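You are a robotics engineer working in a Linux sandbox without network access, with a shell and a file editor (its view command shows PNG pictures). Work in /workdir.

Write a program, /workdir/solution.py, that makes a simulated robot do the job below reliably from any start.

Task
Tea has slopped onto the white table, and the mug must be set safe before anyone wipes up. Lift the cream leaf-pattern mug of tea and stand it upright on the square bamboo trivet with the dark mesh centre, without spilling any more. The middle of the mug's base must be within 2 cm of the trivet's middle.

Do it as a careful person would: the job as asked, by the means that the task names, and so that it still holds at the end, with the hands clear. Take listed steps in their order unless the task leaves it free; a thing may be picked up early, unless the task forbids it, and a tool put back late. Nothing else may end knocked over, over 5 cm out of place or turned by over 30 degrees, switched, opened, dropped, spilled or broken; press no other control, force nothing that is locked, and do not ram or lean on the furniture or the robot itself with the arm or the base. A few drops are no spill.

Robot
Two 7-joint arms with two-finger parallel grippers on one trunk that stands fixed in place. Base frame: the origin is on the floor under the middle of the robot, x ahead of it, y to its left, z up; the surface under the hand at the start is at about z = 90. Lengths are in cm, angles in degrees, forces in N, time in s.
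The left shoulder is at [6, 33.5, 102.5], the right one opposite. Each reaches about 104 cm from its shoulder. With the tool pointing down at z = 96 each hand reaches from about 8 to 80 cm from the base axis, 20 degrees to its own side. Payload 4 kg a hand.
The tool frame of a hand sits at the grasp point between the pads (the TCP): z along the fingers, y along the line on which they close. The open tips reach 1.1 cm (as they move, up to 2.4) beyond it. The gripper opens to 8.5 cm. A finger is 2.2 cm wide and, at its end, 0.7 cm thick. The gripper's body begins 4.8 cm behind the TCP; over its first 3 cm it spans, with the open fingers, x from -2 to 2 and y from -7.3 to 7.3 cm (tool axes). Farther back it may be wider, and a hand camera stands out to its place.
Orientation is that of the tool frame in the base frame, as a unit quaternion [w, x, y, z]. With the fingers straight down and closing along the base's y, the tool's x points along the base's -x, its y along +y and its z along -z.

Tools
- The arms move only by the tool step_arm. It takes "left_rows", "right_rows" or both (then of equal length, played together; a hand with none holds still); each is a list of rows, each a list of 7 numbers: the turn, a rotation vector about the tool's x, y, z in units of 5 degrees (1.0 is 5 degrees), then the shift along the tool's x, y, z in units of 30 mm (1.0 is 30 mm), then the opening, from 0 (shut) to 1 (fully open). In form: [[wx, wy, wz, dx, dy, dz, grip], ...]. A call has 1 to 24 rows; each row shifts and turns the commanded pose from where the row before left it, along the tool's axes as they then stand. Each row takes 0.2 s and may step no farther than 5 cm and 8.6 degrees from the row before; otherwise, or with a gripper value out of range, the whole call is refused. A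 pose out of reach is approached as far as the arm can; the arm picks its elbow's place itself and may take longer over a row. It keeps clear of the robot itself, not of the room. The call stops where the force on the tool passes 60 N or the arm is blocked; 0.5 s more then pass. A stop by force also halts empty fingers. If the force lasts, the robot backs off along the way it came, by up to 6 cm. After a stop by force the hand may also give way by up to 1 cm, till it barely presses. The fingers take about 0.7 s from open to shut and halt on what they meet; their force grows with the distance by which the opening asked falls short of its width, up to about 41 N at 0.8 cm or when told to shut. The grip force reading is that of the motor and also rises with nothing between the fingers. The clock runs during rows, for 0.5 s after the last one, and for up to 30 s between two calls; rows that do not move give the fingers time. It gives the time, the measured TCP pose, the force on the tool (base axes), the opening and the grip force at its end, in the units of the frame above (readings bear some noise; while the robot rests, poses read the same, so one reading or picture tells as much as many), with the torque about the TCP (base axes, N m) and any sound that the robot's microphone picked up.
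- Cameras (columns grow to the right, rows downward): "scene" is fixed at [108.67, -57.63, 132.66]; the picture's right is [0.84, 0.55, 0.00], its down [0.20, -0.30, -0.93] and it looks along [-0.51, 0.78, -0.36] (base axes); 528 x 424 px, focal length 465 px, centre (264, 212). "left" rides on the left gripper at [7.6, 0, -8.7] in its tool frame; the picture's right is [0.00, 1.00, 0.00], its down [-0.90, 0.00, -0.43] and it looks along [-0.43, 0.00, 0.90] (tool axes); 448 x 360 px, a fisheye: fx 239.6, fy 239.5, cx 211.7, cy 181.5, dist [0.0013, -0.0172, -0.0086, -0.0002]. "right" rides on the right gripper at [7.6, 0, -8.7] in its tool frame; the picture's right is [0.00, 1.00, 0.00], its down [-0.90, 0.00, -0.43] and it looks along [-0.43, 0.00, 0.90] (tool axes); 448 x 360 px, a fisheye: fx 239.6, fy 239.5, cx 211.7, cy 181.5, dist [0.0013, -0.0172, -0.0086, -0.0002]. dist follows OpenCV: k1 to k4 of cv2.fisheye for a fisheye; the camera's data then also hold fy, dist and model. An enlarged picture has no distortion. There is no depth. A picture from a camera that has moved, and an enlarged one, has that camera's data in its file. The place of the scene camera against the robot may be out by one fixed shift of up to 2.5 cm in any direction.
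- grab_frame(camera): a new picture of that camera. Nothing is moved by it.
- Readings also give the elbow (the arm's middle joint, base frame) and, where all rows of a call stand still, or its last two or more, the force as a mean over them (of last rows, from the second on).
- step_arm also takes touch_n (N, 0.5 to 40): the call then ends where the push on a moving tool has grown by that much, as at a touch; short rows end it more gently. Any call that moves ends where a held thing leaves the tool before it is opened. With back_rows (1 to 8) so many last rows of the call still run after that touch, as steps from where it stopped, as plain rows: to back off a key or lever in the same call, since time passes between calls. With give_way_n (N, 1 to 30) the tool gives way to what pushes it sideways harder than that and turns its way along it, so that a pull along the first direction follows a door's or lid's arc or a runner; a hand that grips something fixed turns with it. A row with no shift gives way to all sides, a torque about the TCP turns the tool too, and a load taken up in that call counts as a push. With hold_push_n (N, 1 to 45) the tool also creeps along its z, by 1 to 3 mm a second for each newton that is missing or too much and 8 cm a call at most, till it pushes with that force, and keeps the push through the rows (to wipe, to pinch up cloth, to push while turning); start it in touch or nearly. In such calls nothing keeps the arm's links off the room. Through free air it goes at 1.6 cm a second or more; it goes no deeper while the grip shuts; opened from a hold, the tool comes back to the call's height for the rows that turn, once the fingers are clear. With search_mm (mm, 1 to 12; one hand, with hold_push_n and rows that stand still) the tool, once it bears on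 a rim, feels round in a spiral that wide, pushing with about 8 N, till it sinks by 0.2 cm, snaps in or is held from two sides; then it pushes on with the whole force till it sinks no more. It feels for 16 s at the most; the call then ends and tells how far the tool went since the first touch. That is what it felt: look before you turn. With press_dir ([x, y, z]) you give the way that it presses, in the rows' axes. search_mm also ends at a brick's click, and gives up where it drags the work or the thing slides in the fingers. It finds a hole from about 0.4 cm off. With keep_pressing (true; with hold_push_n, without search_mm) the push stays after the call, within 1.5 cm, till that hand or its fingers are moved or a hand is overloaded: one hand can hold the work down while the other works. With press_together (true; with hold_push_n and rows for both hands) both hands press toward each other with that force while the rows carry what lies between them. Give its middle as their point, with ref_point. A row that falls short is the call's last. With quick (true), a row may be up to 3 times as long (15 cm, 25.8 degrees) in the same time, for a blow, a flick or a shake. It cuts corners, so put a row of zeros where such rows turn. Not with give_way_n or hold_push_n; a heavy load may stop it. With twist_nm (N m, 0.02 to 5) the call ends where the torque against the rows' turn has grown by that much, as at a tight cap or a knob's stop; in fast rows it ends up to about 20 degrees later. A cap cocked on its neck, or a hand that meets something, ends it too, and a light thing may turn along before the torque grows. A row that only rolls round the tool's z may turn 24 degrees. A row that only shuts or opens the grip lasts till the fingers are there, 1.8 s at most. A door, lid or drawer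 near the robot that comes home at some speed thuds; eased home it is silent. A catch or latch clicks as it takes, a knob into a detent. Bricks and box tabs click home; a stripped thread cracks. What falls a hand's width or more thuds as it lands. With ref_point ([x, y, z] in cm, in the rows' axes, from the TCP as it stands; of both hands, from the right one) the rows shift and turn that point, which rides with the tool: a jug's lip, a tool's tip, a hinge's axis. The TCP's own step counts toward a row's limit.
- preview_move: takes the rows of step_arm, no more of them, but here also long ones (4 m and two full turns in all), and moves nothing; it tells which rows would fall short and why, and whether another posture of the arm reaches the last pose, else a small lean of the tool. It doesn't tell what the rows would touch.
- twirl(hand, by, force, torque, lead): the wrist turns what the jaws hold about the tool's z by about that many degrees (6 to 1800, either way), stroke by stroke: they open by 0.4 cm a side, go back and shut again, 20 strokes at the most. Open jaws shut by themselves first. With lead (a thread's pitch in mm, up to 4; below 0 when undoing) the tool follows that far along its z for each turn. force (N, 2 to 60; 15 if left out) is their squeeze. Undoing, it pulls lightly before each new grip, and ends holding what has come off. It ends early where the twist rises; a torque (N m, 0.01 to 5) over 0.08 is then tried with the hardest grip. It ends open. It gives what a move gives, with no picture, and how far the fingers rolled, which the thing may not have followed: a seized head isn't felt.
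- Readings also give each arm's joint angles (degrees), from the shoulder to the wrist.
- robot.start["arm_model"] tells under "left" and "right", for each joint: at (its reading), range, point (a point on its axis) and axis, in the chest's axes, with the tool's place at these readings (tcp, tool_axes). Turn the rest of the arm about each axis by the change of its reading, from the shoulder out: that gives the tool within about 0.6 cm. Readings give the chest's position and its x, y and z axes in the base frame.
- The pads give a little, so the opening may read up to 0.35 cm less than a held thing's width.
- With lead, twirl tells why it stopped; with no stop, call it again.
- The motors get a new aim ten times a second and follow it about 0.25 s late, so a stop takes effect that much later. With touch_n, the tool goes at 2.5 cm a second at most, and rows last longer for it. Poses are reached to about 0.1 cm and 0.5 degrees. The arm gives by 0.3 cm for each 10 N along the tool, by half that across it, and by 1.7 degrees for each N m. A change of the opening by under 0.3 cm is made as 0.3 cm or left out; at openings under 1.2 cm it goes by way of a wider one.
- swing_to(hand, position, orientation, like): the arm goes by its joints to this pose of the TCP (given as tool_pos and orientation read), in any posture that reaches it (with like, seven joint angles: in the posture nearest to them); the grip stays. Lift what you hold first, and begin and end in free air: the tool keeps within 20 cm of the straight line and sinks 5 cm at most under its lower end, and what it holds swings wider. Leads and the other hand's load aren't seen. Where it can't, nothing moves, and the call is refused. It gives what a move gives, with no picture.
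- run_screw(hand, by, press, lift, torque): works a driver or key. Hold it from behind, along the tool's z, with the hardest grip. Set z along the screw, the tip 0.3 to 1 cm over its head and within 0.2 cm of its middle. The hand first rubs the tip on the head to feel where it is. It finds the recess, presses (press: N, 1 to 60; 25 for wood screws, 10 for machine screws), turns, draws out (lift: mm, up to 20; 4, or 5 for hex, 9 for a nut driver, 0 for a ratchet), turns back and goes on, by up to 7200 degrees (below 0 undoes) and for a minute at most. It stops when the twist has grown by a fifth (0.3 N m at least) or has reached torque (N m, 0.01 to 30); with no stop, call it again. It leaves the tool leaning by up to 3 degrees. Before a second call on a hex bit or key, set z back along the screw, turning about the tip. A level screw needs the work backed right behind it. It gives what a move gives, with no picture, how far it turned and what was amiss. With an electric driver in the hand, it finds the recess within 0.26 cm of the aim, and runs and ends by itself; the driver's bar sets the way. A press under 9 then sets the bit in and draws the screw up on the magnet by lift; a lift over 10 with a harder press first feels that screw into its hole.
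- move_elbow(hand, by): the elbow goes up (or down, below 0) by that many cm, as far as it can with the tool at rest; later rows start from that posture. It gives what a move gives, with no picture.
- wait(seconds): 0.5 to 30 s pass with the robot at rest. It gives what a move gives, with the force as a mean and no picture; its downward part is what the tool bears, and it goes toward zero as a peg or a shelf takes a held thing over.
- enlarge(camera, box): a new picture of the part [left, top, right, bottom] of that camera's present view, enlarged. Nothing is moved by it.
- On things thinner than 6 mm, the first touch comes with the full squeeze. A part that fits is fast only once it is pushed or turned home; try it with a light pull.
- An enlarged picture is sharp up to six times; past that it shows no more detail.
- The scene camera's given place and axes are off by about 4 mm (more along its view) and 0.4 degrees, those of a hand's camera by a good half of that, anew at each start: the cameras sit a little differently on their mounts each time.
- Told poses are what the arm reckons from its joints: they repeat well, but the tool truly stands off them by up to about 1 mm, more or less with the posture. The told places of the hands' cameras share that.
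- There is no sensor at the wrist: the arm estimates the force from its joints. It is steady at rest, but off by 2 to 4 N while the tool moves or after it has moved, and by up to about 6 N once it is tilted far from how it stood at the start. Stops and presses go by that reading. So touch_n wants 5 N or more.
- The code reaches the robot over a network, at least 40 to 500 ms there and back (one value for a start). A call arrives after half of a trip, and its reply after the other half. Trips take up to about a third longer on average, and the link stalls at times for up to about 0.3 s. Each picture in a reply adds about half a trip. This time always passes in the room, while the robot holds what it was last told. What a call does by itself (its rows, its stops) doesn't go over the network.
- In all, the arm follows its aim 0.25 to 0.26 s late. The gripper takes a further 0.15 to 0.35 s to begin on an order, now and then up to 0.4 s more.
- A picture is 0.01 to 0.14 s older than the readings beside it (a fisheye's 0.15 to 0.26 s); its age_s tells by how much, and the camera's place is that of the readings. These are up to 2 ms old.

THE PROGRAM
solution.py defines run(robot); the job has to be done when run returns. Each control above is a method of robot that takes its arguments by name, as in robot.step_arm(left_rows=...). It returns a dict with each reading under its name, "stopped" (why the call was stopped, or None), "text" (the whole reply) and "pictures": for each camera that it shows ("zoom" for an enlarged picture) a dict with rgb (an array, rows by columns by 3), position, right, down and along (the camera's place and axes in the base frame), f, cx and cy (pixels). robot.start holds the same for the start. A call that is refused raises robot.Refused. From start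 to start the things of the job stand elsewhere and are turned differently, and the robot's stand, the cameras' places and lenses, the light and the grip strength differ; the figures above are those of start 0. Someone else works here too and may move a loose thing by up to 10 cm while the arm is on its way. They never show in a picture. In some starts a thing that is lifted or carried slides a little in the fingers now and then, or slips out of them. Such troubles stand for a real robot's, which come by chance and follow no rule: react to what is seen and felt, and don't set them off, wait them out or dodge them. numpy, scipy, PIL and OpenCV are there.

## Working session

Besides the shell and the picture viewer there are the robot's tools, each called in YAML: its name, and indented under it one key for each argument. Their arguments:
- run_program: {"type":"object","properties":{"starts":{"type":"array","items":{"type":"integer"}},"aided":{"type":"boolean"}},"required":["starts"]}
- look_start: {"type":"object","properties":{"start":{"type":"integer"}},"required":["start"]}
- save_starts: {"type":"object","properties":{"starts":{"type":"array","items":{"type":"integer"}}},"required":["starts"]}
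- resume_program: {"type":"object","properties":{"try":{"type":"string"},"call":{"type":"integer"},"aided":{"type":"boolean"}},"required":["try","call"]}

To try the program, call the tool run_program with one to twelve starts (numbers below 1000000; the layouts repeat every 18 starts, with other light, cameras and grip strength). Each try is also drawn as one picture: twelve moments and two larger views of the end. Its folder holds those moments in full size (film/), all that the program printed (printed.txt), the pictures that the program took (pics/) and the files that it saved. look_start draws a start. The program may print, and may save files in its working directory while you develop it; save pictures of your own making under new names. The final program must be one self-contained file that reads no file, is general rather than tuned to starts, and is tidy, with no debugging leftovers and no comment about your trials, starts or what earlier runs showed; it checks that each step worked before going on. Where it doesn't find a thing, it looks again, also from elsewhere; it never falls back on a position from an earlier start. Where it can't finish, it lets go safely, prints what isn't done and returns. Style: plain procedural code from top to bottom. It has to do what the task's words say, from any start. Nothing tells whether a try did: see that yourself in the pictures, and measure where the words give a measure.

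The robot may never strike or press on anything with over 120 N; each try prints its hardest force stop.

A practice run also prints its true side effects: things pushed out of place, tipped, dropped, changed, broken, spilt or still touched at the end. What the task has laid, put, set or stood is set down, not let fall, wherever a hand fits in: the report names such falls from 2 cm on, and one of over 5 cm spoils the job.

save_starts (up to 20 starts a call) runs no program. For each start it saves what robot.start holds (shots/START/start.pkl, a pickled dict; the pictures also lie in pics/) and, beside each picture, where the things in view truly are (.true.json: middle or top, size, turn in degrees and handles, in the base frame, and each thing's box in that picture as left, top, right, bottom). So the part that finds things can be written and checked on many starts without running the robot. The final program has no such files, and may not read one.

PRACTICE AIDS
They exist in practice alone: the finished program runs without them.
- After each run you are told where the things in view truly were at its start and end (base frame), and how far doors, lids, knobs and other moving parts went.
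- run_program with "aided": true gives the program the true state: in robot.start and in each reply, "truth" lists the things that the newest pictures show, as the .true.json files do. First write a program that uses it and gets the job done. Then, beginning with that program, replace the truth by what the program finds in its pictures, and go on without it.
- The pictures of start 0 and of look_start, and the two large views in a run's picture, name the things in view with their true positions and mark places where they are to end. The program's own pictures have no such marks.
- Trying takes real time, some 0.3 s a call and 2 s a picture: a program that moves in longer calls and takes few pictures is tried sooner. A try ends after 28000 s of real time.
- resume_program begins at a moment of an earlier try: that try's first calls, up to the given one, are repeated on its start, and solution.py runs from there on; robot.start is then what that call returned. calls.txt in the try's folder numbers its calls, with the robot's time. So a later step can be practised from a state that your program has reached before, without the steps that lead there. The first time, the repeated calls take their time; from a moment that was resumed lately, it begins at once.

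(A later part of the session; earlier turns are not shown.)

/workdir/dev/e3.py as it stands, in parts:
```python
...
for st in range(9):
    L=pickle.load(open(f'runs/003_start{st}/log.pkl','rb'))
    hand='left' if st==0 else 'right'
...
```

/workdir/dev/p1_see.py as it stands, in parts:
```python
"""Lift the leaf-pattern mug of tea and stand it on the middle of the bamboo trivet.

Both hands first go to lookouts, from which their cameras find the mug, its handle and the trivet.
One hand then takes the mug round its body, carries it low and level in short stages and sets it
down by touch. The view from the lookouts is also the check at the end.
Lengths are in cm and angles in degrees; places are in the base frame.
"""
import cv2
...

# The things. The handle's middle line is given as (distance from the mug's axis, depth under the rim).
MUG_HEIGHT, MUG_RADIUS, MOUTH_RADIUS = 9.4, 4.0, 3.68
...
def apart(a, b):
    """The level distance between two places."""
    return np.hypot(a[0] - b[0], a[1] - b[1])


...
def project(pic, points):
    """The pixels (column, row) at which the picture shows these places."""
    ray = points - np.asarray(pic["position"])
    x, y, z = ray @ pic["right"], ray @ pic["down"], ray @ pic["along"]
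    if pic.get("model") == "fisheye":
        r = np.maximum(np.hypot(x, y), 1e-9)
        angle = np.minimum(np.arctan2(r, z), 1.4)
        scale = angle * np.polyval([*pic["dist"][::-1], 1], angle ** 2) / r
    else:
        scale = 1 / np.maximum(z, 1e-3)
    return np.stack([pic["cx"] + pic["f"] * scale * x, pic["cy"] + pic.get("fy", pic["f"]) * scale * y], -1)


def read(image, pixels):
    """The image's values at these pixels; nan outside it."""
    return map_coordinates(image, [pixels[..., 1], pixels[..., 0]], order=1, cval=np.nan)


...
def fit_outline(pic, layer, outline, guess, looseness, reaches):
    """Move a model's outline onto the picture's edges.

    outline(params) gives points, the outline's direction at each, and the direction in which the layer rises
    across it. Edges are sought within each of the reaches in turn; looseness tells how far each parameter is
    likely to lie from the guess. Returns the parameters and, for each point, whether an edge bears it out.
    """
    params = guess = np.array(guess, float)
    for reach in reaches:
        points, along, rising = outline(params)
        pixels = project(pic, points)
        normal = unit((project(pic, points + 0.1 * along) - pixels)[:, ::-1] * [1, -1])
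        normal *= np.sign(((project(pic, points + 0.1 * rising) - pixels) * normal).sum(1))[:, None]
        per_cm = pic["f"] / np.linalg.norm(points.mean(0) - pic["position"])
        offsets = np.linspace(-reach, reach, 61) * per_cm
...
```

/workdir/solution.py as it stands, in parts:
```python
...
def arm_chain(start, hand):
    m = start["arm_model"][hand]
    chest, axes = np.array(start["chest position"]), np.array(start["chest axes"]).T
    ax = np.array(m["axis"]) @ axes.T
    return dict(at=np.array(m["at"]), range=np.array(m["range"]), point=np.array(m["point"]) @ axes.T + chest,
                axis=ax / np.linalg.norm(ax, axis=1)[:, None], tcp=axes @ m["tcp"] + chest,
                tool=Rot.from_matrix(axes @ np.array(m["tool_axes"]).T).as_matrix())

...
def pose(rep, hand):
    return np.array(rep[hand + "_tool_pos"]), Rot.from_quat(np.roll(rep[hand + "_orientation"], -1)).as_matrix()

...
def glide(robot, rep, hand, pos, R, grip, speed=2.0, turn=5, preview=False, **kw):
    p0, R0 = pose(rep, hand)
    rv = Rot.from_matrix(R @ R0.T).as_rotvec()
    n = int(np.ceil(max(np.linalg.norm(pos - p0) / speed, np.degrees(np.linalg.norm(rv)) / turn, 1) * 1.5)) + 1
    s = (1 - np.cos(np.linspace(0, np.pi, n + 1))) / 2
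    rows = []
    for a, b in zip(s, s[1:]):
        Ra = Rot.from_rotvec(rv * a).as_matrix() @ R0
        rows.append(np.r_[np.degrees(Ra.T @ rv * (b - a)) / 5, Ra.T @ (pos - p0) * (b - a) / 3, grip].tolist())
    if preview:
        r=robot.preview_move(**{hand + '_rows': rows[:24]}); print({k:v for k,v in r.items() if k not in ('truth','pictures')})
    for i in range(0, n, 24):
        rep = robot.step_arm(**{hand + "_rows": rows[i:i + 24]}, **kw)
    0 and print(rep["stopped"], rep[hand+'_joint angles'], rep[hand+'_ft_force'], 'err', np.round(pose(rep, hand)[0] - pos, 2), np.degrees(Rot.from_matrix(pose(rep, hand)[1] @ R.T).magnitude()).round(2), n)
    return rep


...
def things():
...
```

```bash
cd /workdir; cat > dev/core.py <<'E'
"""Lift the leaf-pattern mug of tea and stand it on the middle of the bamboo trivet.

Both hands go to lookouts, from which their cameras find the mug, its handle and the trivet. One hand
takes the mug round its body, carries it low and level in short stages and sets it down by touch. It then
goes back to its lookout, and all this repeats until the cameras show the mug on the trivet's middle.
Lengths are in cm, angles in degrees, places in the base frame.
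"""
import cv2
import numpy as np
from scipy.ndimage import map_coordinates, maximum_filter, shift
from scipy.optimize import least_squares
from scipy.spatial.transform import Rotation

UP = np.array([0.0, 0.0, 1.0])
TABLE_Z = 90.0

# The things. The handle's middle line is given as (distance from the mug's axis, depth under the rim).
MUG_HEIGHT, MUG_RADIUS, MOUTH_RADIUS = 9.4, 4.0, 3.65
HANDLE_RADIUS = 0.52
HANDLE_LINE = np.array([[4.8, 1.7], [5.5, 1.8], [6.1, 1.9], [6.7, 2.15], [7.2, 2.7], [7.4, 3.4],
                        [7.35, 4.0], [7.15, 4.6], [6.8, 5.3], [6.3, 5.9], [5.6, 6.35], [4.8, 6.7]])
TRIVET_HALF, TRIVET_THICK, MESH_RADIUS = 7.55, 0.9, 4.87
TRIVET_Z = TABLE_Z + TRIVET_THICK

# The robot. Beyond LOADED_REACH from its shoulder an arm begins to sag under the full mug.
SIDES = {"left": 1, "right": -1}
UPPER_ARM, FOREARM, WRIST_TO_TCP = 42.1, 31.4, 31.0
LOADED_REACH = 93.5
OPEN, SHUT = 1.0, 0.0

# The left hand's lookouts as (TCP, heading, pitch), in the order of trying; the right hand's mirror them.
LOOKOUTS = [((40, 43, 135), -40, 40), ((55, 36, 136), -20, 45), ((42, 30, 138), -45, 65)]
LOOKOUT_JOINTS = [-15, -5, 40, 75, -50, 100, 70]

# The grips as (pitch, depth of the TCP under the rim, where the handle lies from the hand's heading, give or take).
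GRIPS = [(20, 3.0, 0, 54), (32, 2.6, 0, 54), (45, 2.6, 0, 50), (50, 2.5, 180, 25)]
STAND_OFF = 8.5

CARRY_Z, LANDING_Z = TABLE_Z + 3.0, TRIVET_Z + 0.6
STAGE = 6.0
NEAR_ENOUGH = 1.3
ROUNDS = 8


# ------------------------------------------------------------------ geometry

def toward(heading):
    """The level unit vector of a heading, or of each of several."""
    angle = np.radians(heading)
    return np.stack([np.cos(angle), np.sin(angle), np.zeros_like(angle)], -1)


def heading_of(vector):
    return np.degrees(np.arctan2(vector[1], vector[0]))


def wrap(angle):
    return (angle + 180) % 360 - 180


def unit(vectors):
    return vectors / np.maximum(np.linalg.norm(vectors, axis=-1, keepdims=True), 1e-9)


def apart(a, b):
    """The level distance between two places."""
    return np.hypot(a[0] - b[0], a[1] - b[1])


def at_height(place, z):
    return np.array([place[0], place[1], z])


def turn_by(x, y, z=0.0):
    """The matrix of a rotation vector."""
    return Rotation.from_rotvec([x, y, z], degrees=True).as_matrix()


def tool_axes(heading, pitch):
    """The tool's axes with the fingers along heading, pitched down, closing level, and the camera on top."""
    z = np.cos(np.radians(pitch)) * toward(heading) - np.sin(np.radians(pitch)) * UP
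    y = toward(heading - 90)
    return np.column_stack([np.cross(y, z), y, z])


# ------------------------------------------------------------------ pictures

def with_layers(pic):
    """Add logarithmic layers, whose steps don't depend on brightness or colour cast."""
    log = cv2.GaussianBlur(np.log(pic["rgb"].astype(np.float32) + 8), (0, 0), 0.7)
    return dict(pic, blue=log[..., 2], brown=log[..., 0] - log[..., 2], grey=log.mean(-1))


def take_picture(robot, camera):
    return with_layers(robot.grab_frame(camera=camera)["pictures"][camera])


def take_enlarged(robot, camera, pic, place, half_size):
    """An enlarged picture of what lies round a place, or None if that is out of the camera's view."""
    height, width = pic["grey"].shape
    column, row = project(pic, place)
    if not (0 < column < width and 0 < row < height):
        return None
    half = max(24, pic["f"] * half_size / np.linalg.norm(place - pic["position"]))
    box = np.clip([column - half, row - half, column + half, row + half], 0, [width, height] * 2)
    return with_layers(robot.enlarge(camera=camera, box=box.astype(int).tolist())["pictures"]["zoom"])


def project(pic, points):
    """The pixels (column, row) at which the picture shows these places."""
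    ray = points - pic["position"]
    x, y, z = ray @ pic["right"], ray @ pic["down"], ray @ pic["along"]
    if pic.get("model") == "fisheye":
        r = np.maximum(np.hypot(x, y), 1e-9)
        angle = np.minimum(np.arctan2(r, z), 1.4)
        scale = angle * np.polyval([*pic["dist"][::-1], 1], angle ** 2) / r
    else:
        scale = 1 / np.maximum(z, 1e-3)
    return np.stack([pic["cx"] + pic["f"] * scale * x, pic["cy"] + pic.get("fy", pic["f"]) * scale * y], -1)


def read(image, pixels):
    """The image's values at these pixels; nan outside it."""
    return map_coordinates(image, [pixels[..., 1], pixels[..., 0]], order=1, cval=np.nan)


def sample(pic, layer, points):
    return read(pic[layer], project(pic, points))


def rise(pic, layer, points, step):
    """How much the layer rises from a step before each point to a step beyond it."""
    return np.nan_to_num(sample(pic, layer, points + step) - sample(pic, layer, points - step))


def ring_spots(pic, z, brown_radii, plain_radii):
    """The three best places at height z that have brown all round them at some radii and none at the others."""
    step = 0.5
    x, y = np.meshgrid(np.arange(15, 130, step), np.arange(-70, 70, step), indexing="ij")
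    places = np.stack([x, y, np.full_like(x, z)], -1)
    brown = sample(pic, "brown", places)
    contrasts = []
    for way in toward(np.arange(0, 360, 15.0)):
        inner, outer = ([shift(brown, -way[:2] * radius / step, order=0, cval=np.nan) for radius in radii]
                        for radii in (brown_radii, plain_radii))
        contrasts.append(np.tanh(np.nan_to_num(np.min(inner, 0) - np.max(outer, 0)) / 0.5))
    score = cv2.GaussianBlur(np.mean(contrasts, 0), (0, 0), 1.0)
    peaks = (score == maximum_filter(score, 13)) & (score > 0.15)
    return list(places[peaks][np.argsort(-score[peaks])[:3]])


def fit_outline(pic, layer, outline, guess, looseness, reaches):
    """Move a model's outline onto the picture's edges.

    outline(params) gives points, the outline's direction at each, and the direction in which the layer rises
    across it. Edges are sought within each of the reaches in turn; looseness tells how far each parameter may
    well lie from the guess. Returns the parameters and, for each point, whether an edge bears it out.
    """
    params = guess = np.array(guess, float)
    for reach in reaches:
        points, along, rising = outline(params)
        pixels = project(pic, points)
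        normal = unit((project(pic, points + 0.1 * along) - pixels)[:, ::-1] * [1, -1])
        normal *= np.sign(((project(pic, points + 0.1 * rising) - pixels) * normal).sum(1))[:, None]
        per_cm = pic["f"] / np.linalg.norm(points.mean(0) - pic["position"])
        offsets = np.linspace(-reach, reach, 61) * per_cm
        gap = max(1.5, 0.08 * per_cm)
        ahead, behind = (read(pic[layer], pixels + (offsets + g)[:, None, None] * normal) for g in (gap, -gap))
        steps = np.nan_to_num(ahead - behind)
        best = steps.argmax(0)
        seen = (steps.max(0) > 0.08) & (best > 0) & (best < len(offsets) - 1)
        edges = pixels + offsets[best, None] * normal

        def misses(p):
            return ((project(pic, outline(p)[0]) - edges) * normal).sum(1) / per_cm

        def residuals(p):
            miss = misses(p)[seen]
            return np.r_[miss / np.hypot(1, 5 * miss / reach), 0.05 * (p - guess) / looseness]

        params = least_squares(residuals, params, max_nfev=20).x
    return params, seen & (np.abs(misses(params)) < max(0.12, 1.5 / per_cm))


# ------------------------------------------------------------------ finding the mug

def mouth_outline(params):
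    """The rim's inner edge, from the rim's middle (x, y, z) and the mug's lean about x and y."""
    lean = turn_by(*params[3:])
    ways = np.arange(0, 360, 4.0)
    out = toward(ways) @ lean.T
    return params[:3] + MOUTH_RADIUS * out, toward(ways + 90) @ lean.T, out


def fit_mug(pic, guess, close):
    """The rim's middle and the mug's lean near a guess, or None. Only a close view tells the rim's height."""
    steps = np.arange(-2.1, 2.2, 0.3)
    heights = np.arange(-3.6, 1.9, 0.6) if close else 0
    tries = guess + np.stack(np.meshgrid(steps, steps, heights), -1).reshape(-1, 1, 3)
    ways = toward(np.arange(0, 360, 10.0))
    score = np.clip(rise(pic, "blue", tries + MOUTH_RADIUS * ways, 0.25 * ways), -0.4, 0.4).sum(1)
    looseness = np.array([5, 5, 3 if close else 0.001, 15, 15])
    params, borne = fit_outline(pic, "blue", mouth_outline, [*tries[score.argmax(), 0], 0, 0], looseness,
                                [0.7, 0.4, 0.2, 0.2])
    if borne.mean() < (0.55 if close else 0.7) or np.hypot(*params[3:]) > 25:
        return None
    return {"rim": params[:3], "lean": turn_by(*params[3:]), "pic": pic, "quality": borne.mean()}


def leaf_cover(view, headings):
    """The share of the mug's wall that is dark leaves, at each heading; 0 where the wall faces away."""
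    pic, ways = view["pic"], toward(headings)
    wall = MUG_RADIUS * ways - np.linspace(1.2, 8.2, 50)[:, None, None] * UP
    grey = np.nan_to_num(sample(pic, "grey", view["rim"] + wall @ view["lean"].T))
    glaze = cv2.morphologyEx(grey, cv2.MORPH_CLOSE, np.ones((13, 5)))
    facing = ways @ toward(heading_of(pic["position"] - view["rim"])) > 0.45
    return (glaze - grey > 0.35).mean(0) * facing


def handle_edges(view, headings):
    """How well edges run along both sides of a handle that points to each heading."""
    pic, rim = view["pic"], view["rim"]
    line = rim + (HANDLE_LINE[:, :1] * toward(headings)[:, None] - HANDLE_LINE[:, 1:] * UP) @ view["lean"].T
    sight = unit(pic["position"] - line)
    side = unit(np.cross(np.gradient(line, axis=1), sight))
    ray = (line + np.linspace(0, 14, 29)[:, None, None, None] * sight - rim) @ view["lean"]
    hidden = ((np.hypot(ray[..., 0], ray[..., 1]) < MUG_RADIUS + 0.3) & (ray[..., 2] < 0.3)).any(0)
    points = line + HANDLE_RADIUS * np.outer([1, -1], [0.7, 1, 1.3])[..., None, None, None] * side
    smooth = dict(pic, grey=cv2.GaussianBlur(pic["grey"], (0, 0), 1.0))
    across, along = (np.abs(rise(smooth, "grey", points, 0.12 * way)) for way in (side, np.cross(side, sight)))
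    edges = np.clip((across - 1.5 * along) / 0.08, -1, 1).max(1).mean(0)
    return np.where(hidden, 0.2, edges).mean(1)


def find_mug(robot, pics):
    """Enlarged views of the leaf-pattern mug by camera, and its handle's heading; no views if it isn't found."""
    headings = np.arange(0, 360, 3.0)
    spots = [ring_spots(pic, TABLE_Z + MUG_HEIGHT, [1.2, 2.7], [4.6]) for pic in pics.values()]
    for spot in [found[rank] for rank in range(3) for found in spots if rank < len(found)]:
        views = {}
        for camera, pic in pics.items():
            enlarged = take_enlarged(robot, camera, pic, spot - 3 * UP, 11)
            view = enlarged and fit_mug(enlarged, spot, close=False)
            if view:
                views[camera] = view
        leaves = np.max([leaf_cover(view, headings) for view in views.values()] or [0 * headings], 0)
        if (leaves > 0.15).sum() >= 4:
            # The wall is bare on both sides of the handle.
            score = sum(handle_edges(view, headings) for view in views.values())
            score -= maximum_filter(leaves, 13, mode="wrap")
            return views, headings[score.argmax()]
    return {}, None


# ------------------------------------------------------------------ finding the trivet

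def trivet_outline(params, eye):
    """The bamboo's edges, from its middle (x, y) and its turn: four sides, then the circle round the mesh."""
    middle = at_height(params, TRIVET_Z)
    sides = params[2] + np.repeat([0, 90, 180, 270], 15)
    out, along = toward(sides), toward(sides + 90)
    square = middle + TRIVET_HALF * out + np.tile(np.linspace(-5.8, 5.8, 15), 4)[:, None] * along
    square[:, 2] -= 0.7 * TRIVET_THICK * (((eye - square) * out).sum(1) > 0)
    ways = np.arange(0, 360, 9.0)
    return (np.vstack([square, middle + MESH_RADIUS * toward(ways)]), np.vstack([along, toward(ways + 90)]),
            np.vstack([-out, toward(ways)]))


def fit_trivet(pic, guess):
    """The middle of the trivet's top near a guess, or None if too little of it shows."""
    def outline(params):
        return trivet_outline(params, pic["position"])

    steps = np.arange(-2.4, 2.5, 0.4)
    moves = np.stack(np.meshgrid(steps, steps, 0), -1).reshape(-1, 1, 3)
    tries = []
    for turn in range(0, 90, 5):
        points, _, rising = outline([guess[0], guess[1], turn])
        score = np.clip(rise(pic, "brown", points + moves, 0.4 * rising), -0.3, 0.3).sum(1)
        tries.append((score.max(), *(guess + moves[score.argmax(), 0])[:2], turn))
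    params, borne = fit_outline(pic, "brown", outline, max(tries)[1:], np.array([3, 3, 20]), [0.8, 0.5, 0.3])
    across = outline(params)[2][borne, :2]
    if borne[:60].sum() < 20 or borne.sum() < 36 or np.linalg.eigvalsh(across.T @ across)[0] < 10:
        return None
    return at_height(params, TRIVET_Z)


def find_trivet(robot, camera, pic, expected=()):
    """The middle of the trivet's top as this camera sees it, or None. Expected places are tried first."""
    for spot in [*expected, *ring_spots(pic, TRIVET_Z, [6.3], [3.2, 11.5])]:
        enlarged = take_enlarged(robot, camera, pic, spot, 14)
        middle = enlarged and fit_trivet(enlarged, spot)
        if middle is not None:
            return middle
    return None


# ------------------------------------------------------------------ moving

def pose_of(now, hand):
    return np.array(now[hand + "_tool_pos"]), Rotation.from_quat(np.roll(now[hand + "_orientation"], -1)).as_matrix()


def rows_through(poses, opening):
    """The rows that take the tool from the first of these poses through the others."""
    rows = []
    for (here, axes), (there, next_axes) in zip(poses, poses[1:]):
        turn = Rotation.from_matrix(axes.T @ next_axes).as_rotvec(degrees=True)
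        rows.append(np.r_[turn / 5, axes.T @ (there - here) / 3, opening].tolist())
    return rows


def move(robot, now, hand, pose, opening, step, **options):
    """Go straight to a pose, easing in and out, by step cm a row at most. Returns why it stopped, or None."""
    here, axes = pose_of(now, hand)
    way, turn = pose[0] - here, Rotation.from_matrix(pose[1] @ axes.T).as_rotvec(degrees=True)
    count = int(np.pi / 2 * max(np.linalg.norm(way), np.linalg.norm(turn) / 2) / step) + 3
    shares = (1 - np.cos(np.linspace(0, np.pi, count + 1))) / 2
    rows = rows_through([(here + share * way, turn_by(*share * turn) @ axes) for share in shares], opening)
    for first in range(0, count, 24):
        now.update(robot.step_arm(**{hand + "_rows": rows[first:first + 24]}, **options))
        if now["stopped"]:
            break
    return now["stopped"]


def arrive(robot, now, hand, pose, step, **options):
    """Move the open hand to a pose, and tell whether it got there."""
    move(robot, now, hand, pose, OPEN, step, **options)
    here, axes = pose_of(now, hand)
    return np.linalg.norm(here - pose[0]) < 0.7 and np.abs(axes - pose[1]).max() < 0.05


def set_fingers(robot, now, hand, opening):
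    now.update(robot.step_arm(**{hand + "_rows": [[0, 0, 0, 0, 0, 0, opening]]}))


def go_to_lookouts(robot, now, lookout):
    (x, y, z), heading, pitch = lookout
    for hand, side in SIDES.items():
        place = np.array([x, side * y, z])
        here, axes = pose_of(now, hand)
        if np.linalg.norm(here - place) < 2:
            continue
        if here[2] < TABLE_Z + 28:
            drawn_in = max(0, apart(here, shoulder_of(now, hand)) - 80) * toward(heading_of(axes[:, 2]))
            move(robot, now, hand, (at_height(here - drawn_in, TABLE_Z + 30), axes), OPEN, 3)
        axes = tool_axes(side * heading, pitch)
        try:
            now.update(robot.swing_to(hand=hand, position=place.tolist(), like=LOOKOUT_JOINTS,
                                      orientation=np.roll(Rotation.from_matrix(axes).as_quat(), 1).tolist()))
        except robot.Refused:
            move(robot, now, hand, (place, axes), OPEN, 3)


def survey(robot, now):
    """Find mug and trivet from the lookouts, trying others where one is missing. Returns both, or None."""
    for lookout in LOOKOUTS:
        go_to_lookouts(robot, now, lookout)
        pics = {hand: take_picture(robot, hand) for hand in SIDES}
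        views, handle = find_mug(robot, pics)
        middles = {hand: find_trivet(robot, hand, pics[hand]) for hand in views}
        cameras = [hand for hand in views if middles[hand] is not None]
        if not cameras:
            continue
        trivet = np.mean([middles[hand] for hand in cameras], 0)
        on_trivet = apart(views[cameras[0]]["rim"], trivet) < TRIVET_HALF + 1
        rim_z = (TRIVET_Z if on_trivet else TABLE_Z) + MUG_HEIGHT
        rims = []
        for hand in cameras:
            eye, rim = views[hand]["pic"]["position"], views[hand]["rim"]
            rims.append(eye + (rim - eye) * (rim_z - eye[2]) / (rim[2] - eye[2]))
        return {"rim": np.mean(rims, 0), "lean": np.eye(3), "handle": handle}, trivet
    return None


# ------------------------------------------------------------------ planning

def shoulder_of(now, hand):
    return now["chest position"] + np.array(now["arm_model"][hand]["point"][1]) @ now["chest axes"]


def strain(shoulder, pose):
    """How awkward a pose is for an arm with its elbow up; infinite where it is out of reach."""
    fingers = pose[1][:, 2]
    to_wrist = pose[0] - WRIST_TO_TCP * fingers - shoulder
    span = np.linalg.norm(to_wrist)
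    if not 27 < span < UPPER_ARM + FOREARM - 0.5:
        return np.inf
    line = to_wrist / span
    out = (span ** 2 + UPPER_ARM ** 2 - FOREARM ** 2) / (2 * span)
    elbow = out * line + np.sqrt(UPPER_ARM ** 2 - out ** 2) * unit(UP - line[2] * line)
    bend = np.degrees(np.arccos(np.clip(unit(to_wrist - elbow) @ fingers, -1, 1)))
    return np.inf if bend > 110 else (bend / 90) ** 2 + (max(0, 40 - span) / 10) ** 2 + max(0, span - 70) / 5


def approach_poses(mug, grip, heading):
    """The hand's poses above the mug, in front of it and round it."""
    pitch, depth = grip[:2]
    axes = mug["lean"] @ tool_axes(heading, pitch)
    tcp = mug["rim"] - mug["lean"] @ (depth * UP + 0.15 * toward(heading))
    above = mug["rim"] - 10 * toward(heading) + 9 * UP, tool_axes(heading, max(pitch, 35))
    return [above, (tcp - STAND_OFF * axes[:, 2], axes), (tcp, axes)]


def carry_pose(place, grip, heading):
    return at_height(place, CARRY_Z + MUG_HEIGHT - grip[1]), tool_axes(heading, grip[0])


def endings(now, hand, grip, mug, trivet):
    """Where this hand could put the mug, as (cost, place, heading): on the trivet, or else at a halt on the way."""
    shoulder = shoulder_of(now, hand)
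    distance = apart(mug["rim"], trivet)
    halts = [mug["rim"] + (trivet - mug["rim"]) * gone / distance for gone in np.arange(0, distance - 17, 8)]
    found = []
    for place in [trivet, *(halts or [mug["rim"]])]:
        overreach = max(0, apart(place, shoulder) - LOADED_REACH)
        detour = 0 if place is trivet else 6 + apart(place, trivet) / 20 + 10 * overreach
        for heading in heading_of(place - shoulder) + np.arange(-70, 71, 10):
            cost = strain(shoulder, carry_pose(place, grip, heading)) + detour + overreach ** 2 / 5
            if cost < np.inf:
                found.append((cost, place, heading))
    return found


def plan_moves(robot, now, mug, trivet):
    """The easiest hand, grip, headings and resting place that the arm confirms it can reach, or None."""
    finisher = min(SIDES, key=lambda hand: apart(trivet, shoulder_of(now, hand)))
    handy = heading_of(trivet - shoulder_of(now, finisher))
    plans = []
    for hand in SIDES:
        shoulder = shoulder_of(now, hand)
        overreach = max(0, apart(mug["rim"], shoulder) - LOADED_REACH + 2)
        for rank, grip in enumerate(GRIPS):
            ends = endings(now, hand, grip, mug, trivet)
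            for off in np.linspace(-grip[3], grip[3], 9):
                heading = wrap(mug["handle"] - grip[2] - off)
                cost = max(strain(shoulder, pose) for pose in approach_poses(mug, grip, heading))
                cost += 0.5 * rank + 0.4 * (off / grip[3]) ** 2 + 2 * overreach
                if cost == np.inf or not ends:
                    continue
                # At a halt, the handle should come to point away from the hand that is to finish.
                total, place, last = min(
                    ((cost + more + abs(wrap(last - heading)) / 200
                      + (place is not trivet) * abs(wrap(last + grip[2] + off - handy)) / 30, place, last)
                     for more, place, last in ends), key=lambda end: end[0])
                plans.append((total, {"hand": hand, "grip": grip, "heading": heading, "place": place,
                                      "last heading": last, "to trivet": place is trivet}))
    for _, plan in sorted(plans, key=lambda entry: entry[0])[:25]:
        hand, grip, heading = plan["hand"], plan["grip"], plan["heading"]
        poses = [pose_of(now, hand), *approach_poses(mug, grip, heading), carry_pose(mug["rim"], grip, heading),
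                 carry_pose(plan["place"], grip, plan["last heading"])]
        if "fall short" not in robot.preview_move(**{hand + "_rows": rows_through(poses, OPEN)})["text"]:
            return plan
    return None


# ------------------------------------------------------------------ handling the mug

def camera_offset(pic, pose, width):
    """How far the hand's camera sits off its told place, in tool axes, judged by where it shows the open pads."""
    points, along, rising = [], [], []
    for side in (-1, 1):
        for z in np.linspace(-2.3, 0.4, 12):
            points.append([-1.1, side * width / 2, z])
            along.append([0, 0, 1])
            rising.append([0, -side, 0])
        for y in np.linspace(0.15, 0.55, 5):
            points.append([1.1, side * (width / 2 + y), 0.85])
            along.append([0, 1, 0])
            rising.append([0, 0, 1])
    tcp, axes = pose

    def outline(offset):
        return tcp + (points - offset) @ axes.T, along @ axes.T, rising @ axes.T

    offset, borne = fit_outline(pic, "grey", outline, np.zeros(3), 0.5, [0.5, 0.25])
    return offset if borne.mean() > 0.7 else np.zeros(3)


def look_close(robot, now, plan, guess):
    """The mug near a guess, as the working hand's camera sees it, or None."""
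    hand = plan["hand"]
    for _ in range(2):
        pic, pose = take_picture(robot, hand), pose_of(now, hand)
        if "camera offset" not in plan:
            plan["camera offset"] = camera_offset(pic, pose, now[hand + "_width"])
        pic["position"] = pic["position"] + pose[1] @ plan["camera offset"]
        mug = fit_mug(pic, guess, close=True)
        if mug:
            return mug
    return None


def holds_mug(now, hand):
    return 2 * MUG_RADIUS - 0.5 < now[hand + "_width"] < 2 * MUG_RADIUS + 0.4


def grasp(robot, now, plan, mug):
    """Come up to the mug, looking again at each pose, and shut on it. Returns the mug as last seen, or None."""
    hand = plan["hand"]
    legs = [(4, {}, 2.0), (1.5, {}, 1.0), (0.6, {"touch_n": 8}, 0.6)]
    for leg, (step, options, allowed) in enumerate(legs):
        if not arrive(robot, now, hand, approach_poses(mug, plan["grip"], plan["heading"])[leg], step, **options):
            print("The hand didn't get to its place by the mug.")
            return None
        seen = look_close(robot, now, plan, mug["rim"])
        if not seen or apart(seen["rim"], mug["rim"]) > allowed:
            print("The mug is no longer where it was.")
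            return None
        mug = seen if seen["lean"][2, 2] < np.cos(np.radians(4)) else dict(seen, lean=np.eye(3))
    set_fingers(robot, now, hand, SHUT)
    if not holds_mug(now, hand):
        print("The fingers didn't shut on the mug's body.")
        return None
    return mug


def base_of(mug):
    return mug["rim"] - MUG_HEIGHT * mug["lean"][:, 2]


def watch_trivet(robot, plan, mug, trivet):
    """Where the trivet is now: as the working hand's camera sees it or, where the mug hides it, the other's."""
    middle = fit_trivet(mug["pic"], trivet)
    for camera in sorted(SIDES, key=lambda hand: hand == plan["hand"]):
        if middle is None:
            middle = find_trivet(robot, camera, take_picture(robot, camera), [trivet])
    return middle


def carry(robot, now, plan, mug, trivet):
    """Carry the mug to just above its place, seeing after each stage how it hangs and where the trivet is.

    Ends early, over level ground, where the mug has slid too far. Returns the mug as last seen (None if
    it is lost) and the height of what is under it.
    """
    hand, place = plan["hand"], plan["place"]
    target, turn = at_height(base_of(mug), CARRY_Z), 0
    for _ in range(30):
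        # The stage puts the middle of the mug's base on the target, with the mug upright.
        tcp, axes = pose_of(now, hand)
        change = turn_by(0, 0, turn) @ mug["lean"].T
        rim_in_hand = axes.T @ (mug["rim"] - tcp)
        move(robot, now, hand, (target + change @ (tcp - base_of(mug)), change @ axes), SHUT, 0.6, touch_n=6)

        tcp, axes = pose_of(now, hand)
        mug = holds_mug(now, hand) and look_close(robot, now, plan, tcp + axes @ rim_in_hand)
        if not mug:
            print("The mug has slipped out of the fingers.")
            return None, None
        seen = watch_trivet(robot, plan, mug, trivet)
        trivet = trivet if seen is None else seen
        base = base_of(mug)
        over_trivet = apart(base, trivet) < TRIVET_HALF - MUG_RADIUS
        over_table = apart(base, trivet) > np.sqrt(2) * TRIVET_HALF + MUG_RADIUS

        if plan["to trivet"]:
            from_shoulder = trivet - shoulder_of(now, hand)
            overreach = np.clip(np.hypot(*from_shoulder[:2]) - LOADED_REACH, 0, 0.6)
            place = trivet - overreach * toward(heading_of(from_shoulder))
        left, turn_left = apart(base, place), wrap(plan["last heading"] - heading_of(axes[:, 2]))
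        if left < 0.4 and (plan["to trivet"] or abs(turn_left) < 5):
            break
        depth = (mug["rim"] - tcp) @ mug["lean"][:, 2]
        twist = np.degrees(np.arccos(np.clip(mug["lean"][:, 2] @ axes @ tool_axes(0, plan["grip"][0])[2], -1, 1)))
        if (depth < 1.5 or twist > 8) and over_table:
            print("The mug has slid in the fingers; setting it down for a new grip.")
            break
        if strain(shoulder_of(now, hand), carry_pose(place, plan["grip"], plan["last heading"])) == np.inf and over_table:
            print("The trivet has gone out of this grip's reach; setting the mug down.")
            break

        # The last few cm go just above the trivet, where a sagging arm can only rest the mug on it.
        gone = left if left < 5 else min(STAGE, left - 4)
        share = gone / max(left, 1e-6)
        turn = np.clip(share * turn_left, -20, 20)
        target = at_height(base + share * (place - base), LANDING_Z if plan["to trivet"] and left - gone < 5 else CARRY_Z)
    return mug, TRIVET_Z if over_trivet else TABLE_Z


def set_down(robot, now, hand, mug, ground_z):
    """Lower the mug until the ground takes its weight, and tell whether it did."""
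    hangs = pose_of(now, hand)[0][2] - base_of(mug)[2]
    for _ in range(4):
        tcp, axes = pose_of(now, hand)
        touched = move(robot, now, hand, (at_height(tcp, TABLE_Z + hangs - 0.8), axes), SHUT, 0.25, touch_n=7)
        if touched and pose_of(now, hand)[0][2] - hangs < ground_z + 0.5:
            return True
    return False


def let_go(robot, now, hand):
    """Open the fingers and, where they are near the table, draw them back along themselves."""
    set_fingers(robot, now, hand, OPEN)
    tcp, axes = pose_of(now, hand)
    if tcp[2] < TABLE_Z + MUG_HEIGHT + 7:
        move(robot, now, hand, (tcp - STAND_OFF * axes[:, 2], axes), OPEN, 1)


def run(robot):
    now = dict(robot.start)
    for rounds_left in range(ROUNDS, -1, -1):
        found = survey(robot, now)
        if not found:
            print("Not done: the mug and the trivet can't both be seen from any lookout.")
            return
        mug, trivet = found
        miss = apart(mug["rim"], trivet)
        if miss < NEAR_ENOUGH:
            print(f"Done: the mug stands {miss:.1f} cm from the trivet's middle.")
            return
        plan = rounds_left and plan_moves(robot, now, mug, trivet)
        if not plan:
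            print(f"Not done: the mug stands {miss:.1f} cm from the trivet's middle.")
            return
        mug = grasp(robot, now, plan, mug)
        if mug:
            mug, ground_z = carry(robot, now, plan, mug, trivet)
        if mug and not set_down(robot, now, plan["hand"], mug, ground_z):
            print("The mug came to rest at another height than expected.")
        let_go(robot, now, plan["hand"])
E
cat > dev/tail.py <<'E'


# ======== development logging ========
import pickle as _pickle, time as _time
_run = run
class _Spy:
    def __init__(self, robot):
        self._r = robot; self.start = robot.start; self.Refused = robot.Refused; self.log = [('start', {}, dict(robot.start))]; _LOG[0] = self.log
    def __getattr__(self, name):
        f = getattr(self._r, name)
        def call(**kw):
            try:
                r = f(**kw)
            except self._r.Refused as e:
                self.log.append(('refused', kw, {'text': str(e)})); raise
            d = dict(r); d['truth'] = [t for t in d.get('truth', []) if 'leaf' in t['name'] or 'trivet' in t['name']]
            self.log.append((name, kw, d)); return r
        return call
_LOG = [None]
def _note(name):
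    f = globals()[name]
    def g(*a, **k):
        _LOG[0].append(('>' + name, {}, {}))
        r = f(*a, **k)
        def strip(x):
            if isinstance(x, dict): return {k: strip(v) for k, v in x.items() if k != 'pic'}
            if isinstance(x, tuple): return tuple(strip(v) for v in x)
            return x
        _LOG[0].append(('<' + name, {}, {'result': strip(r)})); return r
    globals()[name] = g
for _n in ('survey', 'plan_moves', 'grasp', 'carry', 'set_down', 'let_go', 'look_close', 'watch_trivet', 'camera_offset'):
    _note(_n)
def run(robot):
    spy = _Spy(robot)
    try:
        globals().get('_before', lambda s: None)(spy)
        _run(spy)
    finally:
        _pickle.dump(spy.log, open('log.pkl', 'wb'))
E
cat > dev/rep.py <<'E'
import pickle,sys,glob,numpy as np
sys.path.insert(0,'/workdir/dev')
from core import *
np.set_printoptions(precision=1,suppress=True,linewidth=220,floatmode='fixed')
def tmug(r):
    t=[t for t in r.get('truth',[]) if 'leaf' in t['name']]
    if not t: return None
    t=t[0]; c=np.array(t['centre'])-2.1*toward(t['yaw'])
    return dict(rim=c+[0,0,4.7],yaw=t['yaw'],tilt=t['tilt'],foot=t['foot_top_z'][0])
def ttri(r):
    t=[t for t in r.get('truth',[]) if 'trivet' in t['name'] and 'top' in t]
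    return np.array(t[0]['top']) if t else None
def report(d,verbose):
    L=pickle.load(open(d+'/log.pkl','rb')); m=g=None; hand=None; last=None; out=[]; zmin=999; stops=0; held=False; prev=0;wt=0
    for name,kw,r in L:
        m2=tmug(r); g2=ttri(r)
        if m2 and m and not held and apart(m2['rim'],m['rim'])>0.35: out.append(f"  !! mug moved {m2['rim']-m['rim']} yaw {m['yaw']}->{m2['yaw']} in {name} t={r.get('t')} tcp={r.get(str(hand)+'_tool_pos')}")
        if g2 is not None and g is not None and apart(g,g2)>0.35: out.append(f"  !! trivet moved {g2-g} in {name} t={r.get('t')} mug {m['rim']}")
        m=m2 or m; g=g if g2 is None else g2
        if name=='>carry': held=True; prev=None
        if name=='>let_go': held=False
        if 't' in r:
            last=r; zmin=min(zmin,r['left_elbow'][2],r['right_elbow'][2])
            if held and m and hand:
                dep=m['rim'][2]-r[hand+'_tool_pos'][2]
                if prev is not None and abs(dep-prev)>0.35 or m['tilt']>3: out.append(f"  !! slid to depth {dep:.1f} tilt {m['tilt']} foot {m['foot']} to trivet {apart(m['rim'],g):.1f} w {r[hand+'_width']} stop={(r['stopped'] or '')[:70]}")
                prev=dep
            if verbose and hand: out.append(f"    {name} t={r['t']} {np.array(r[hand+'_tool_pos'])} F{np.array(r[hand+'_ft_force'])} w{r[hand+'_width']} "+(f"mug{m['rim']} tilt {m['tilt']}" if m else '')+f" {(r['stopped'] or '')[:80]}")
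            if r['stopped']: stops+=1
        if name=='refused': out.append('  refused '+r['text'][:150])
        if name=='preview_move' and 'fall short' in r['text']: out.append('  prev '+r['text'][:130])
        res=r.get('result')
        if name=='<survey': out.append('  survey '+('NONE' if not res else f"mug err {res[0]['rim']-m['rim']} handle err {wrap(res[0]['handle']-m['yaw']):.0f} trivet err {(res[1]-g)[:2]} true miss {apart(m['rim'],g):.1f}" if m else f"{res[0]['rim']} {res[0]['handle']} {res[1]}"))
        if name=='<plan_moves':
            out.append('  plan '+(f"{res['hand']} {res['grip']} hd {res['heading']:.0f}->{res['last heading']:.0f} to {res['place']} {res['to trivet']}" if res else 'NONE')); hand=res and res['hand']
        if name=='<look_close' and (verbose or not res or m and np.linalg.norm(res['rim']-m['rim'])>0.5): out.append('      look '+(f"{res['rim']-(m['rim'] if m else 0)} tilt {np.degrees(np.arccos(res['lean'][2,2])):.1f} q {res.get('quality',0):.2f}" if res else 'NONE'))
        if name=='<watch_trivet' and (verbose or res is None or g is not None and apart(res,g)>0.7): out.append('      trivet '+('NONE' if res is None else f"{(res-(0 if g is None else g))[:2]}"))
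        if name=='<set_down' and not res: out.append('  set_down False')
    print(d.split('/')[-1],f"t={last['t']} elbow>={zmin:.0f} stops={stops}"); print('\n'.join(out))
if __name__=='__main__':
    for d in sorted(glob.glob('/workdir/runs/'+sys.argv[1]),key=lambda s:(s.split('_start')[0],int(s.split('_start')[1]))): report(d,len(sys.argv)>2)
E
cat dev/core.py dev/tail.py > solution.py; python3 -c "import solution"
```

```text
(no output)
```

run_program:
  starts: [0,8,14]
  aided: true

```text
start 0: the program ran to its end; ended at 101 s after 64 calls; force stops 0; side effects: none; picture: runs/007_start0/film.png
truly, at the start (base frame, cm): leaf pattern mug middle [65.5, -8.0, 94.7], turned 57.0 degrees; bamboo trivet top [97.1, 19.4, 90.9], turned -83.0 degrees
truly, at the end (base frame, cm): leaf pattern mug middle [97.3, 20.7, 95.6], turned 54.0 degrees; bamboo trivet top [97.1, 19.4, 90.9], turned -83.0 degrees
Done: the mug stands 0.8 cm from the trivet's middle.

start 8: the program ran to its end; ended at 193 s after 126 calls; force stops 0; side effects: pressed on table with the arm or base; picture: runs/007_start8/film.png
truly, at the start (base frame, cm): leaf pattern mug middle [44.9, -16.6, 94.7], turned 57.0 degrees; bamboo trivet top [76.1, 7.8, 90.9], turned -39.0 degrees
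truly, at the end (base frame, cm): leaf pattern mug middle [77.2, 8.6, 95.6], turned 19.0 degrees; bamboo trivet top [76.1, 7.8, 90.9], turned -39.0 degrees
Done: the mug stands 0.5 cm from the trivet's middle.

start 14: the program ran to its end; ended at 77 s after 54 calls; force stops 0; side effects: none; picture: runs/007_start14/film.png
truly, at the start (base frame, cm): leaf pattern mug middle [68.0, 4.9, 94.7], turned 57.0 degrees; bamboo trivet top [93.9, -2.1, 90.9], turned -4.0 degrees
truly, at the end (base frame, cm): leaf pattern mug middle [94.8, -0.6, 95.6], turned 30.0 degrees
Done: the mug stands 0.8 cm from the trivet's middle.
```

```bash
cd /workdir; python3 dev/rep.py '007_*'; python3 dev/rep.py '007_start8' v | cut -c1-190 | head -60
```

```text
007_start0 t=99.6 elbow>=91 stops=7
  survey mug err [ 0.0 -0.1  0.0] handle err 0 trivet err [-0.3 -0.1] true miss 43.8
  plan left (20, 3.0, 0, 54) hd 3->1 to [96.8 19.3 90.9] True
      trivet [-0.8 -0.3]
      trivet [-0.8 -0.3]
      trivet [-0.8 -0.3]
  survey mug err [ 0.0 -0.2  0.0] handle err 6 trivet err [-0.4 -0.1] true miss 1.1
007_start8 t=191.3 elbow>=81 stops=33
  survey mug err [ 0.0 -0.0  0.0] handle err 0 trivet err [-0.1  0.1] true miss 41.6
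  plan left (20, 3.0, 0, 54) hd 3->-0 to [76.0  7.9 90.9] True
  !! mug moved [-0.2 -0.4  0.0] yaw 57.0->55.0 in step_arm t=32.6 tcp=[43.36, -18.68, 96.41]
      trivet [-0.9 -1.3]
      trivet [-1.2 -0.8]
      trivet [-0.5 -0.7]
      trivet [-0.7 -0.4]
      trivet [-0.3 -0.7]
      trivet [-1.4 -0.8]
      trivet [-0.7 -0.6]
      trivet [-0.8 -0.7]
      trivet [-0.4 -0.6]
      trivet [-0.8 -0.3]
      trivet [-1.1 -0.4]
  survey mug err [0.1 0.1 0.0] handle err 5 trivet err [-0.2  0.1] true miss 18.9
  plan right (20, 3.0, 0, 54) hd 69->51 to [75.9  7.9 90.9] True
  survey mug err [0.2 0.1 0.0] handle err 5 trivet err [-0.3 -0.0] true miss 0.9
007_start14 t=74.9 elbow>=123 stops=4
  survey mug err [0.0 0.5 0.0] handle err 0 trivet err [-0.3  0.4] true miss 27.5
  plan right (20, 3.0, 0, 54) hd 57->30 to [93.6 -1.7 90.9] True
      trivet [-0.7  0.6]
      trivet [-0.7  0.6]
      trivet [-0.7  0.6]
  survey mug err [-0.4  0.7  0.0] handle err 3 trivet err [-0.7  0.6] true miss 1.0
007_start8 t=191.3 elbow>=81 stops=33
  survey mug err [ 0.0 -0.0  0.0] handle err 0 trivet err [-0.1  0.1] true miss 41.6
  plan left (20, 3.0, 0, 54) hd 3->-0 to [76.0  7.9 90.9] True
    step_arm t=19.4 [ 34.3 -14.6 110.4] F[0.7 2.2 1.4] w8.51 mug[ 43.8 -18.4  99.4] tilt 0 
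    step_arm t=21.0 [ 33.9 -19.0 108.6] F[-1.1  2.1  0.0] w8.51 mug[ 43.8 -18.4  99.4] tilt 0 
      look [ 0.2 -0.0 -0.3] tilt 0.8 q 1.00
    step_arm t=24.3 [ 35.9 -18.8  99.0] F[-0.2  3.1  2.0] w8.51 mug[ 43.8 -18.4  99.4] tilt 0 
      look [ 0.3  0.1 -0.2] tilt 0.1 q 1.00
    step_arm t=29.9 [ 43.6 -18.5  96.4] F[-0.3  2.7  0.5] w8.51 mug[ 43.8 -18.4  99.4] tilt 0 
    step_arm t=30.7 [ 43.6 -18.5  96.4] F[-0.3  2.7  0.4] w8.51 mug[ 43.8 -18.4  99.4] tilt 0 
      look [ 0.3  0.1 -0.1] tilt 0.2 q 1.00
  !! mug moved [-0.2 -0.4  0.0] yaw 57.0->55.0 in step_arm t=32.6 tcp=[43.36, -18.68, 96.41]
    step_arm t=32.6 [ 43.4 -18.7  96.4] F[0.9 3.2 1.6] w7.99 mug[ 43.6 -18.7  99.4] tilt 0 
    step_arm t=34.2 [ 43.4 -18.5  96.4] F[0.1 2.9 0.2] w7.99 mug[ 43.6 -18.6  99.4] tilt 0 stopped in row 5 (left hand): the force on the tool changed by as much as was as
      look [ 0.3  0.0 -0.1] tilt 0.3 q 1.00
      trivet [-0.9 -1.3]
    step_arm t=36.4 [ 43.6 -18.6  96.5] F[ 0.5  2.7 -0.5] w7.99 mug[ 43.8 -18.6  99.5] tilt 1 stopped in row 7 (left hand): the force on the tool changed by as much as was as
      look [ 0.3  0.0 -0.2] tilt 0.7 q 1.00
      trivet [-1.2 -0.8]
    step_arm t=39.0 [ 43.9 -18.2  96.8] F[ 0.6  2.2 -2.4] w7.99 mug[ 44.1 -18.3  99.8] tilt 1 stopped in row 9 (left hand): the force on the tool changed by as much as was as
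      look [ 0.3 -0.0 -0.1] tilt 0.6 q 1.00
      trivet [-0.5 -0.7]
    step_arm t=42.3 [ 45.2 -17.0  98.8] F[-0.4  2.1 -3.8] w7.99 mug[ 45.3 -17.2 101.8] tilt 0 stopped in row 13 (left hand): the arm was blocked (forearm on something outside
      look [ 0.3  0.1 -0.1] tilt 0.4 q 1.00
      trivet [-0.7 -0.4]
    step_arm t=45.4 [ 46.4 -15.9  99.8] F[-0.5  3.4 -4.0] w7.99 mug[ 46.6 -16.1 102.8] tilt 1 stopped in row 11 (left hand): the force on the tool changed by as much as was a
      look [ 0.3  0.1 -0.1] tilt 0.7 q 1.00
      trivet [-0.3 -0.7]
    step_arm t=48.9 [ 48.5 -14.3 100.6] F[-0.8  1.2 -4.2] w7.99 mug[ 48.8 -14.5 103.5] tilt 1 stopped in row 14 (left hand): the arm was blocked (forearm on something outside
      look [ 0.2  0.2 -0.1] tilt 1.2 q 1.00
      trivet [-0.5 -0.3]
    step_arm t=52.3 [ 50.7 -12.8 100.9] F[-0.8  1.5 -3.5] w7.99 mug[ 50.9 -13.0 103.8] tilt 2 stopped in row 14 (left hand): the arm was blocked (forearm on something outside
      look [ 0.2  0.1 -0.0] tilt 1.7 q 1.00
      trivet [-0.2 -0.4]
    step_arm t=54.8 [ 51.2 -12.8 101.0] F[-0.8  1.3 -2.3] w7.99 mug[ 51.4 -13.0 103.9] tilt 2 stopped in row 9 (left hand): the arm was blocked (forearm on something outside)
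      look [ 0.2  0.2 -0.1] tilt 1.9 q 1.00
      trivet [-0.5 -0.3]
    step_arm t=58.2 [ 51.7 -12.6 100.8] F[-0.1  1.7 -4.4] w7.99 mug[ 52.0 -12.7 103.7] tilt 2 stopped in row 10 (left hand): the arm was blocked (forearm on something outside
      look [ 0.2  0.2 -0.0] tilt 1.8 q 1.00
      trivet [-0.1 -0.5]
    step_arm t=62.7 [ 54.8 -10.4  99.9] F[ 0.3  2.2 -2.4] w7.99 mug[ 55.0 -10.5 102.9] tilt 1 stopped in row 15 (left hand): the arm was blocked (forearm on something outside
      look [ 0.3  0.1 -0.1] tilt 0.8 q 1.00
      trivet [-0.1 -0.4]
    step_arm t=67.2 [56.3 -7.9 99.4] F[ 0.7  1.6 -3.6] w7.99 mug[ 56.4  -8.0 102.4] tilt 0 stopped in row 15 (left hand): the arm was blocked (forearm on something outside
      look [ 0.2  0.0 -0.1] tilt 0.5 q 1.00
      trivet [-0.2 -0.3]
    step_arm t=70.2 [57.6 -7.3 99.0] F[-0.1  1.7 -3.0] w7.99 mug[ 57.7  -7.4 102.0] tilt 0 stopped in row 11 (left hand): the arm was blocked (forearm on something outside
      look [ 0.3 -0.0 -0.2] tilt 0.5 q 1.00
      trivet [-1.4 -0.8]
    step_arm t=72.7 [57.8 -7.7 98.5] F[ 1.1  1.0 -3.7] w7.99 mug[ 57.9  -7.8 101.5] tilt 1 stopped in row 9 (left hand): the arm was blocked (forearm on something outside)
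      look [ 0.4 -0.1 -0.1] tilt 1.1 q 1.00
      trivet [-0.7 -0.6]
    step_arm t=75.2 [57.9 -8.0 98.2] F[-0.8  1.8 -3.4] w7.99 mug[ 58.0  -8.1 101.2] tilt 1 stopped in row 9 (left hand): the arm was blocked (forearm on something outside)
      look [ 0.4 -0.1 -0.2] tilt 1.5 q 1.00
      trivet [-0.2 -0.4]
    step_arm t=77.7 [58.0 -8.3 98.1] F[ 0.8  1.8 -2.6] w7.99 mug[ 58.1  -8.4 101.1] tilt 1 stopped in row 9 (left hand): the arm was blocked (forearm on something outside)
      look [ 0.3 -0.1 -0.2] tilt 1.4 q 1.00
      trivet [-0.6 -0.3]
    step_arm t=80.3 [58.1 -8.5 97.8] F[-0.1  1.8 -4.8] w7.99 mug[ 58.3  -8.6 100.8] tilt 2 stopped in row 9 (left hand): the arm was blocked (forearm on something outside)
      look [ 0.4 -0.1 -0.2] tilt 1.8 q 1.00
```

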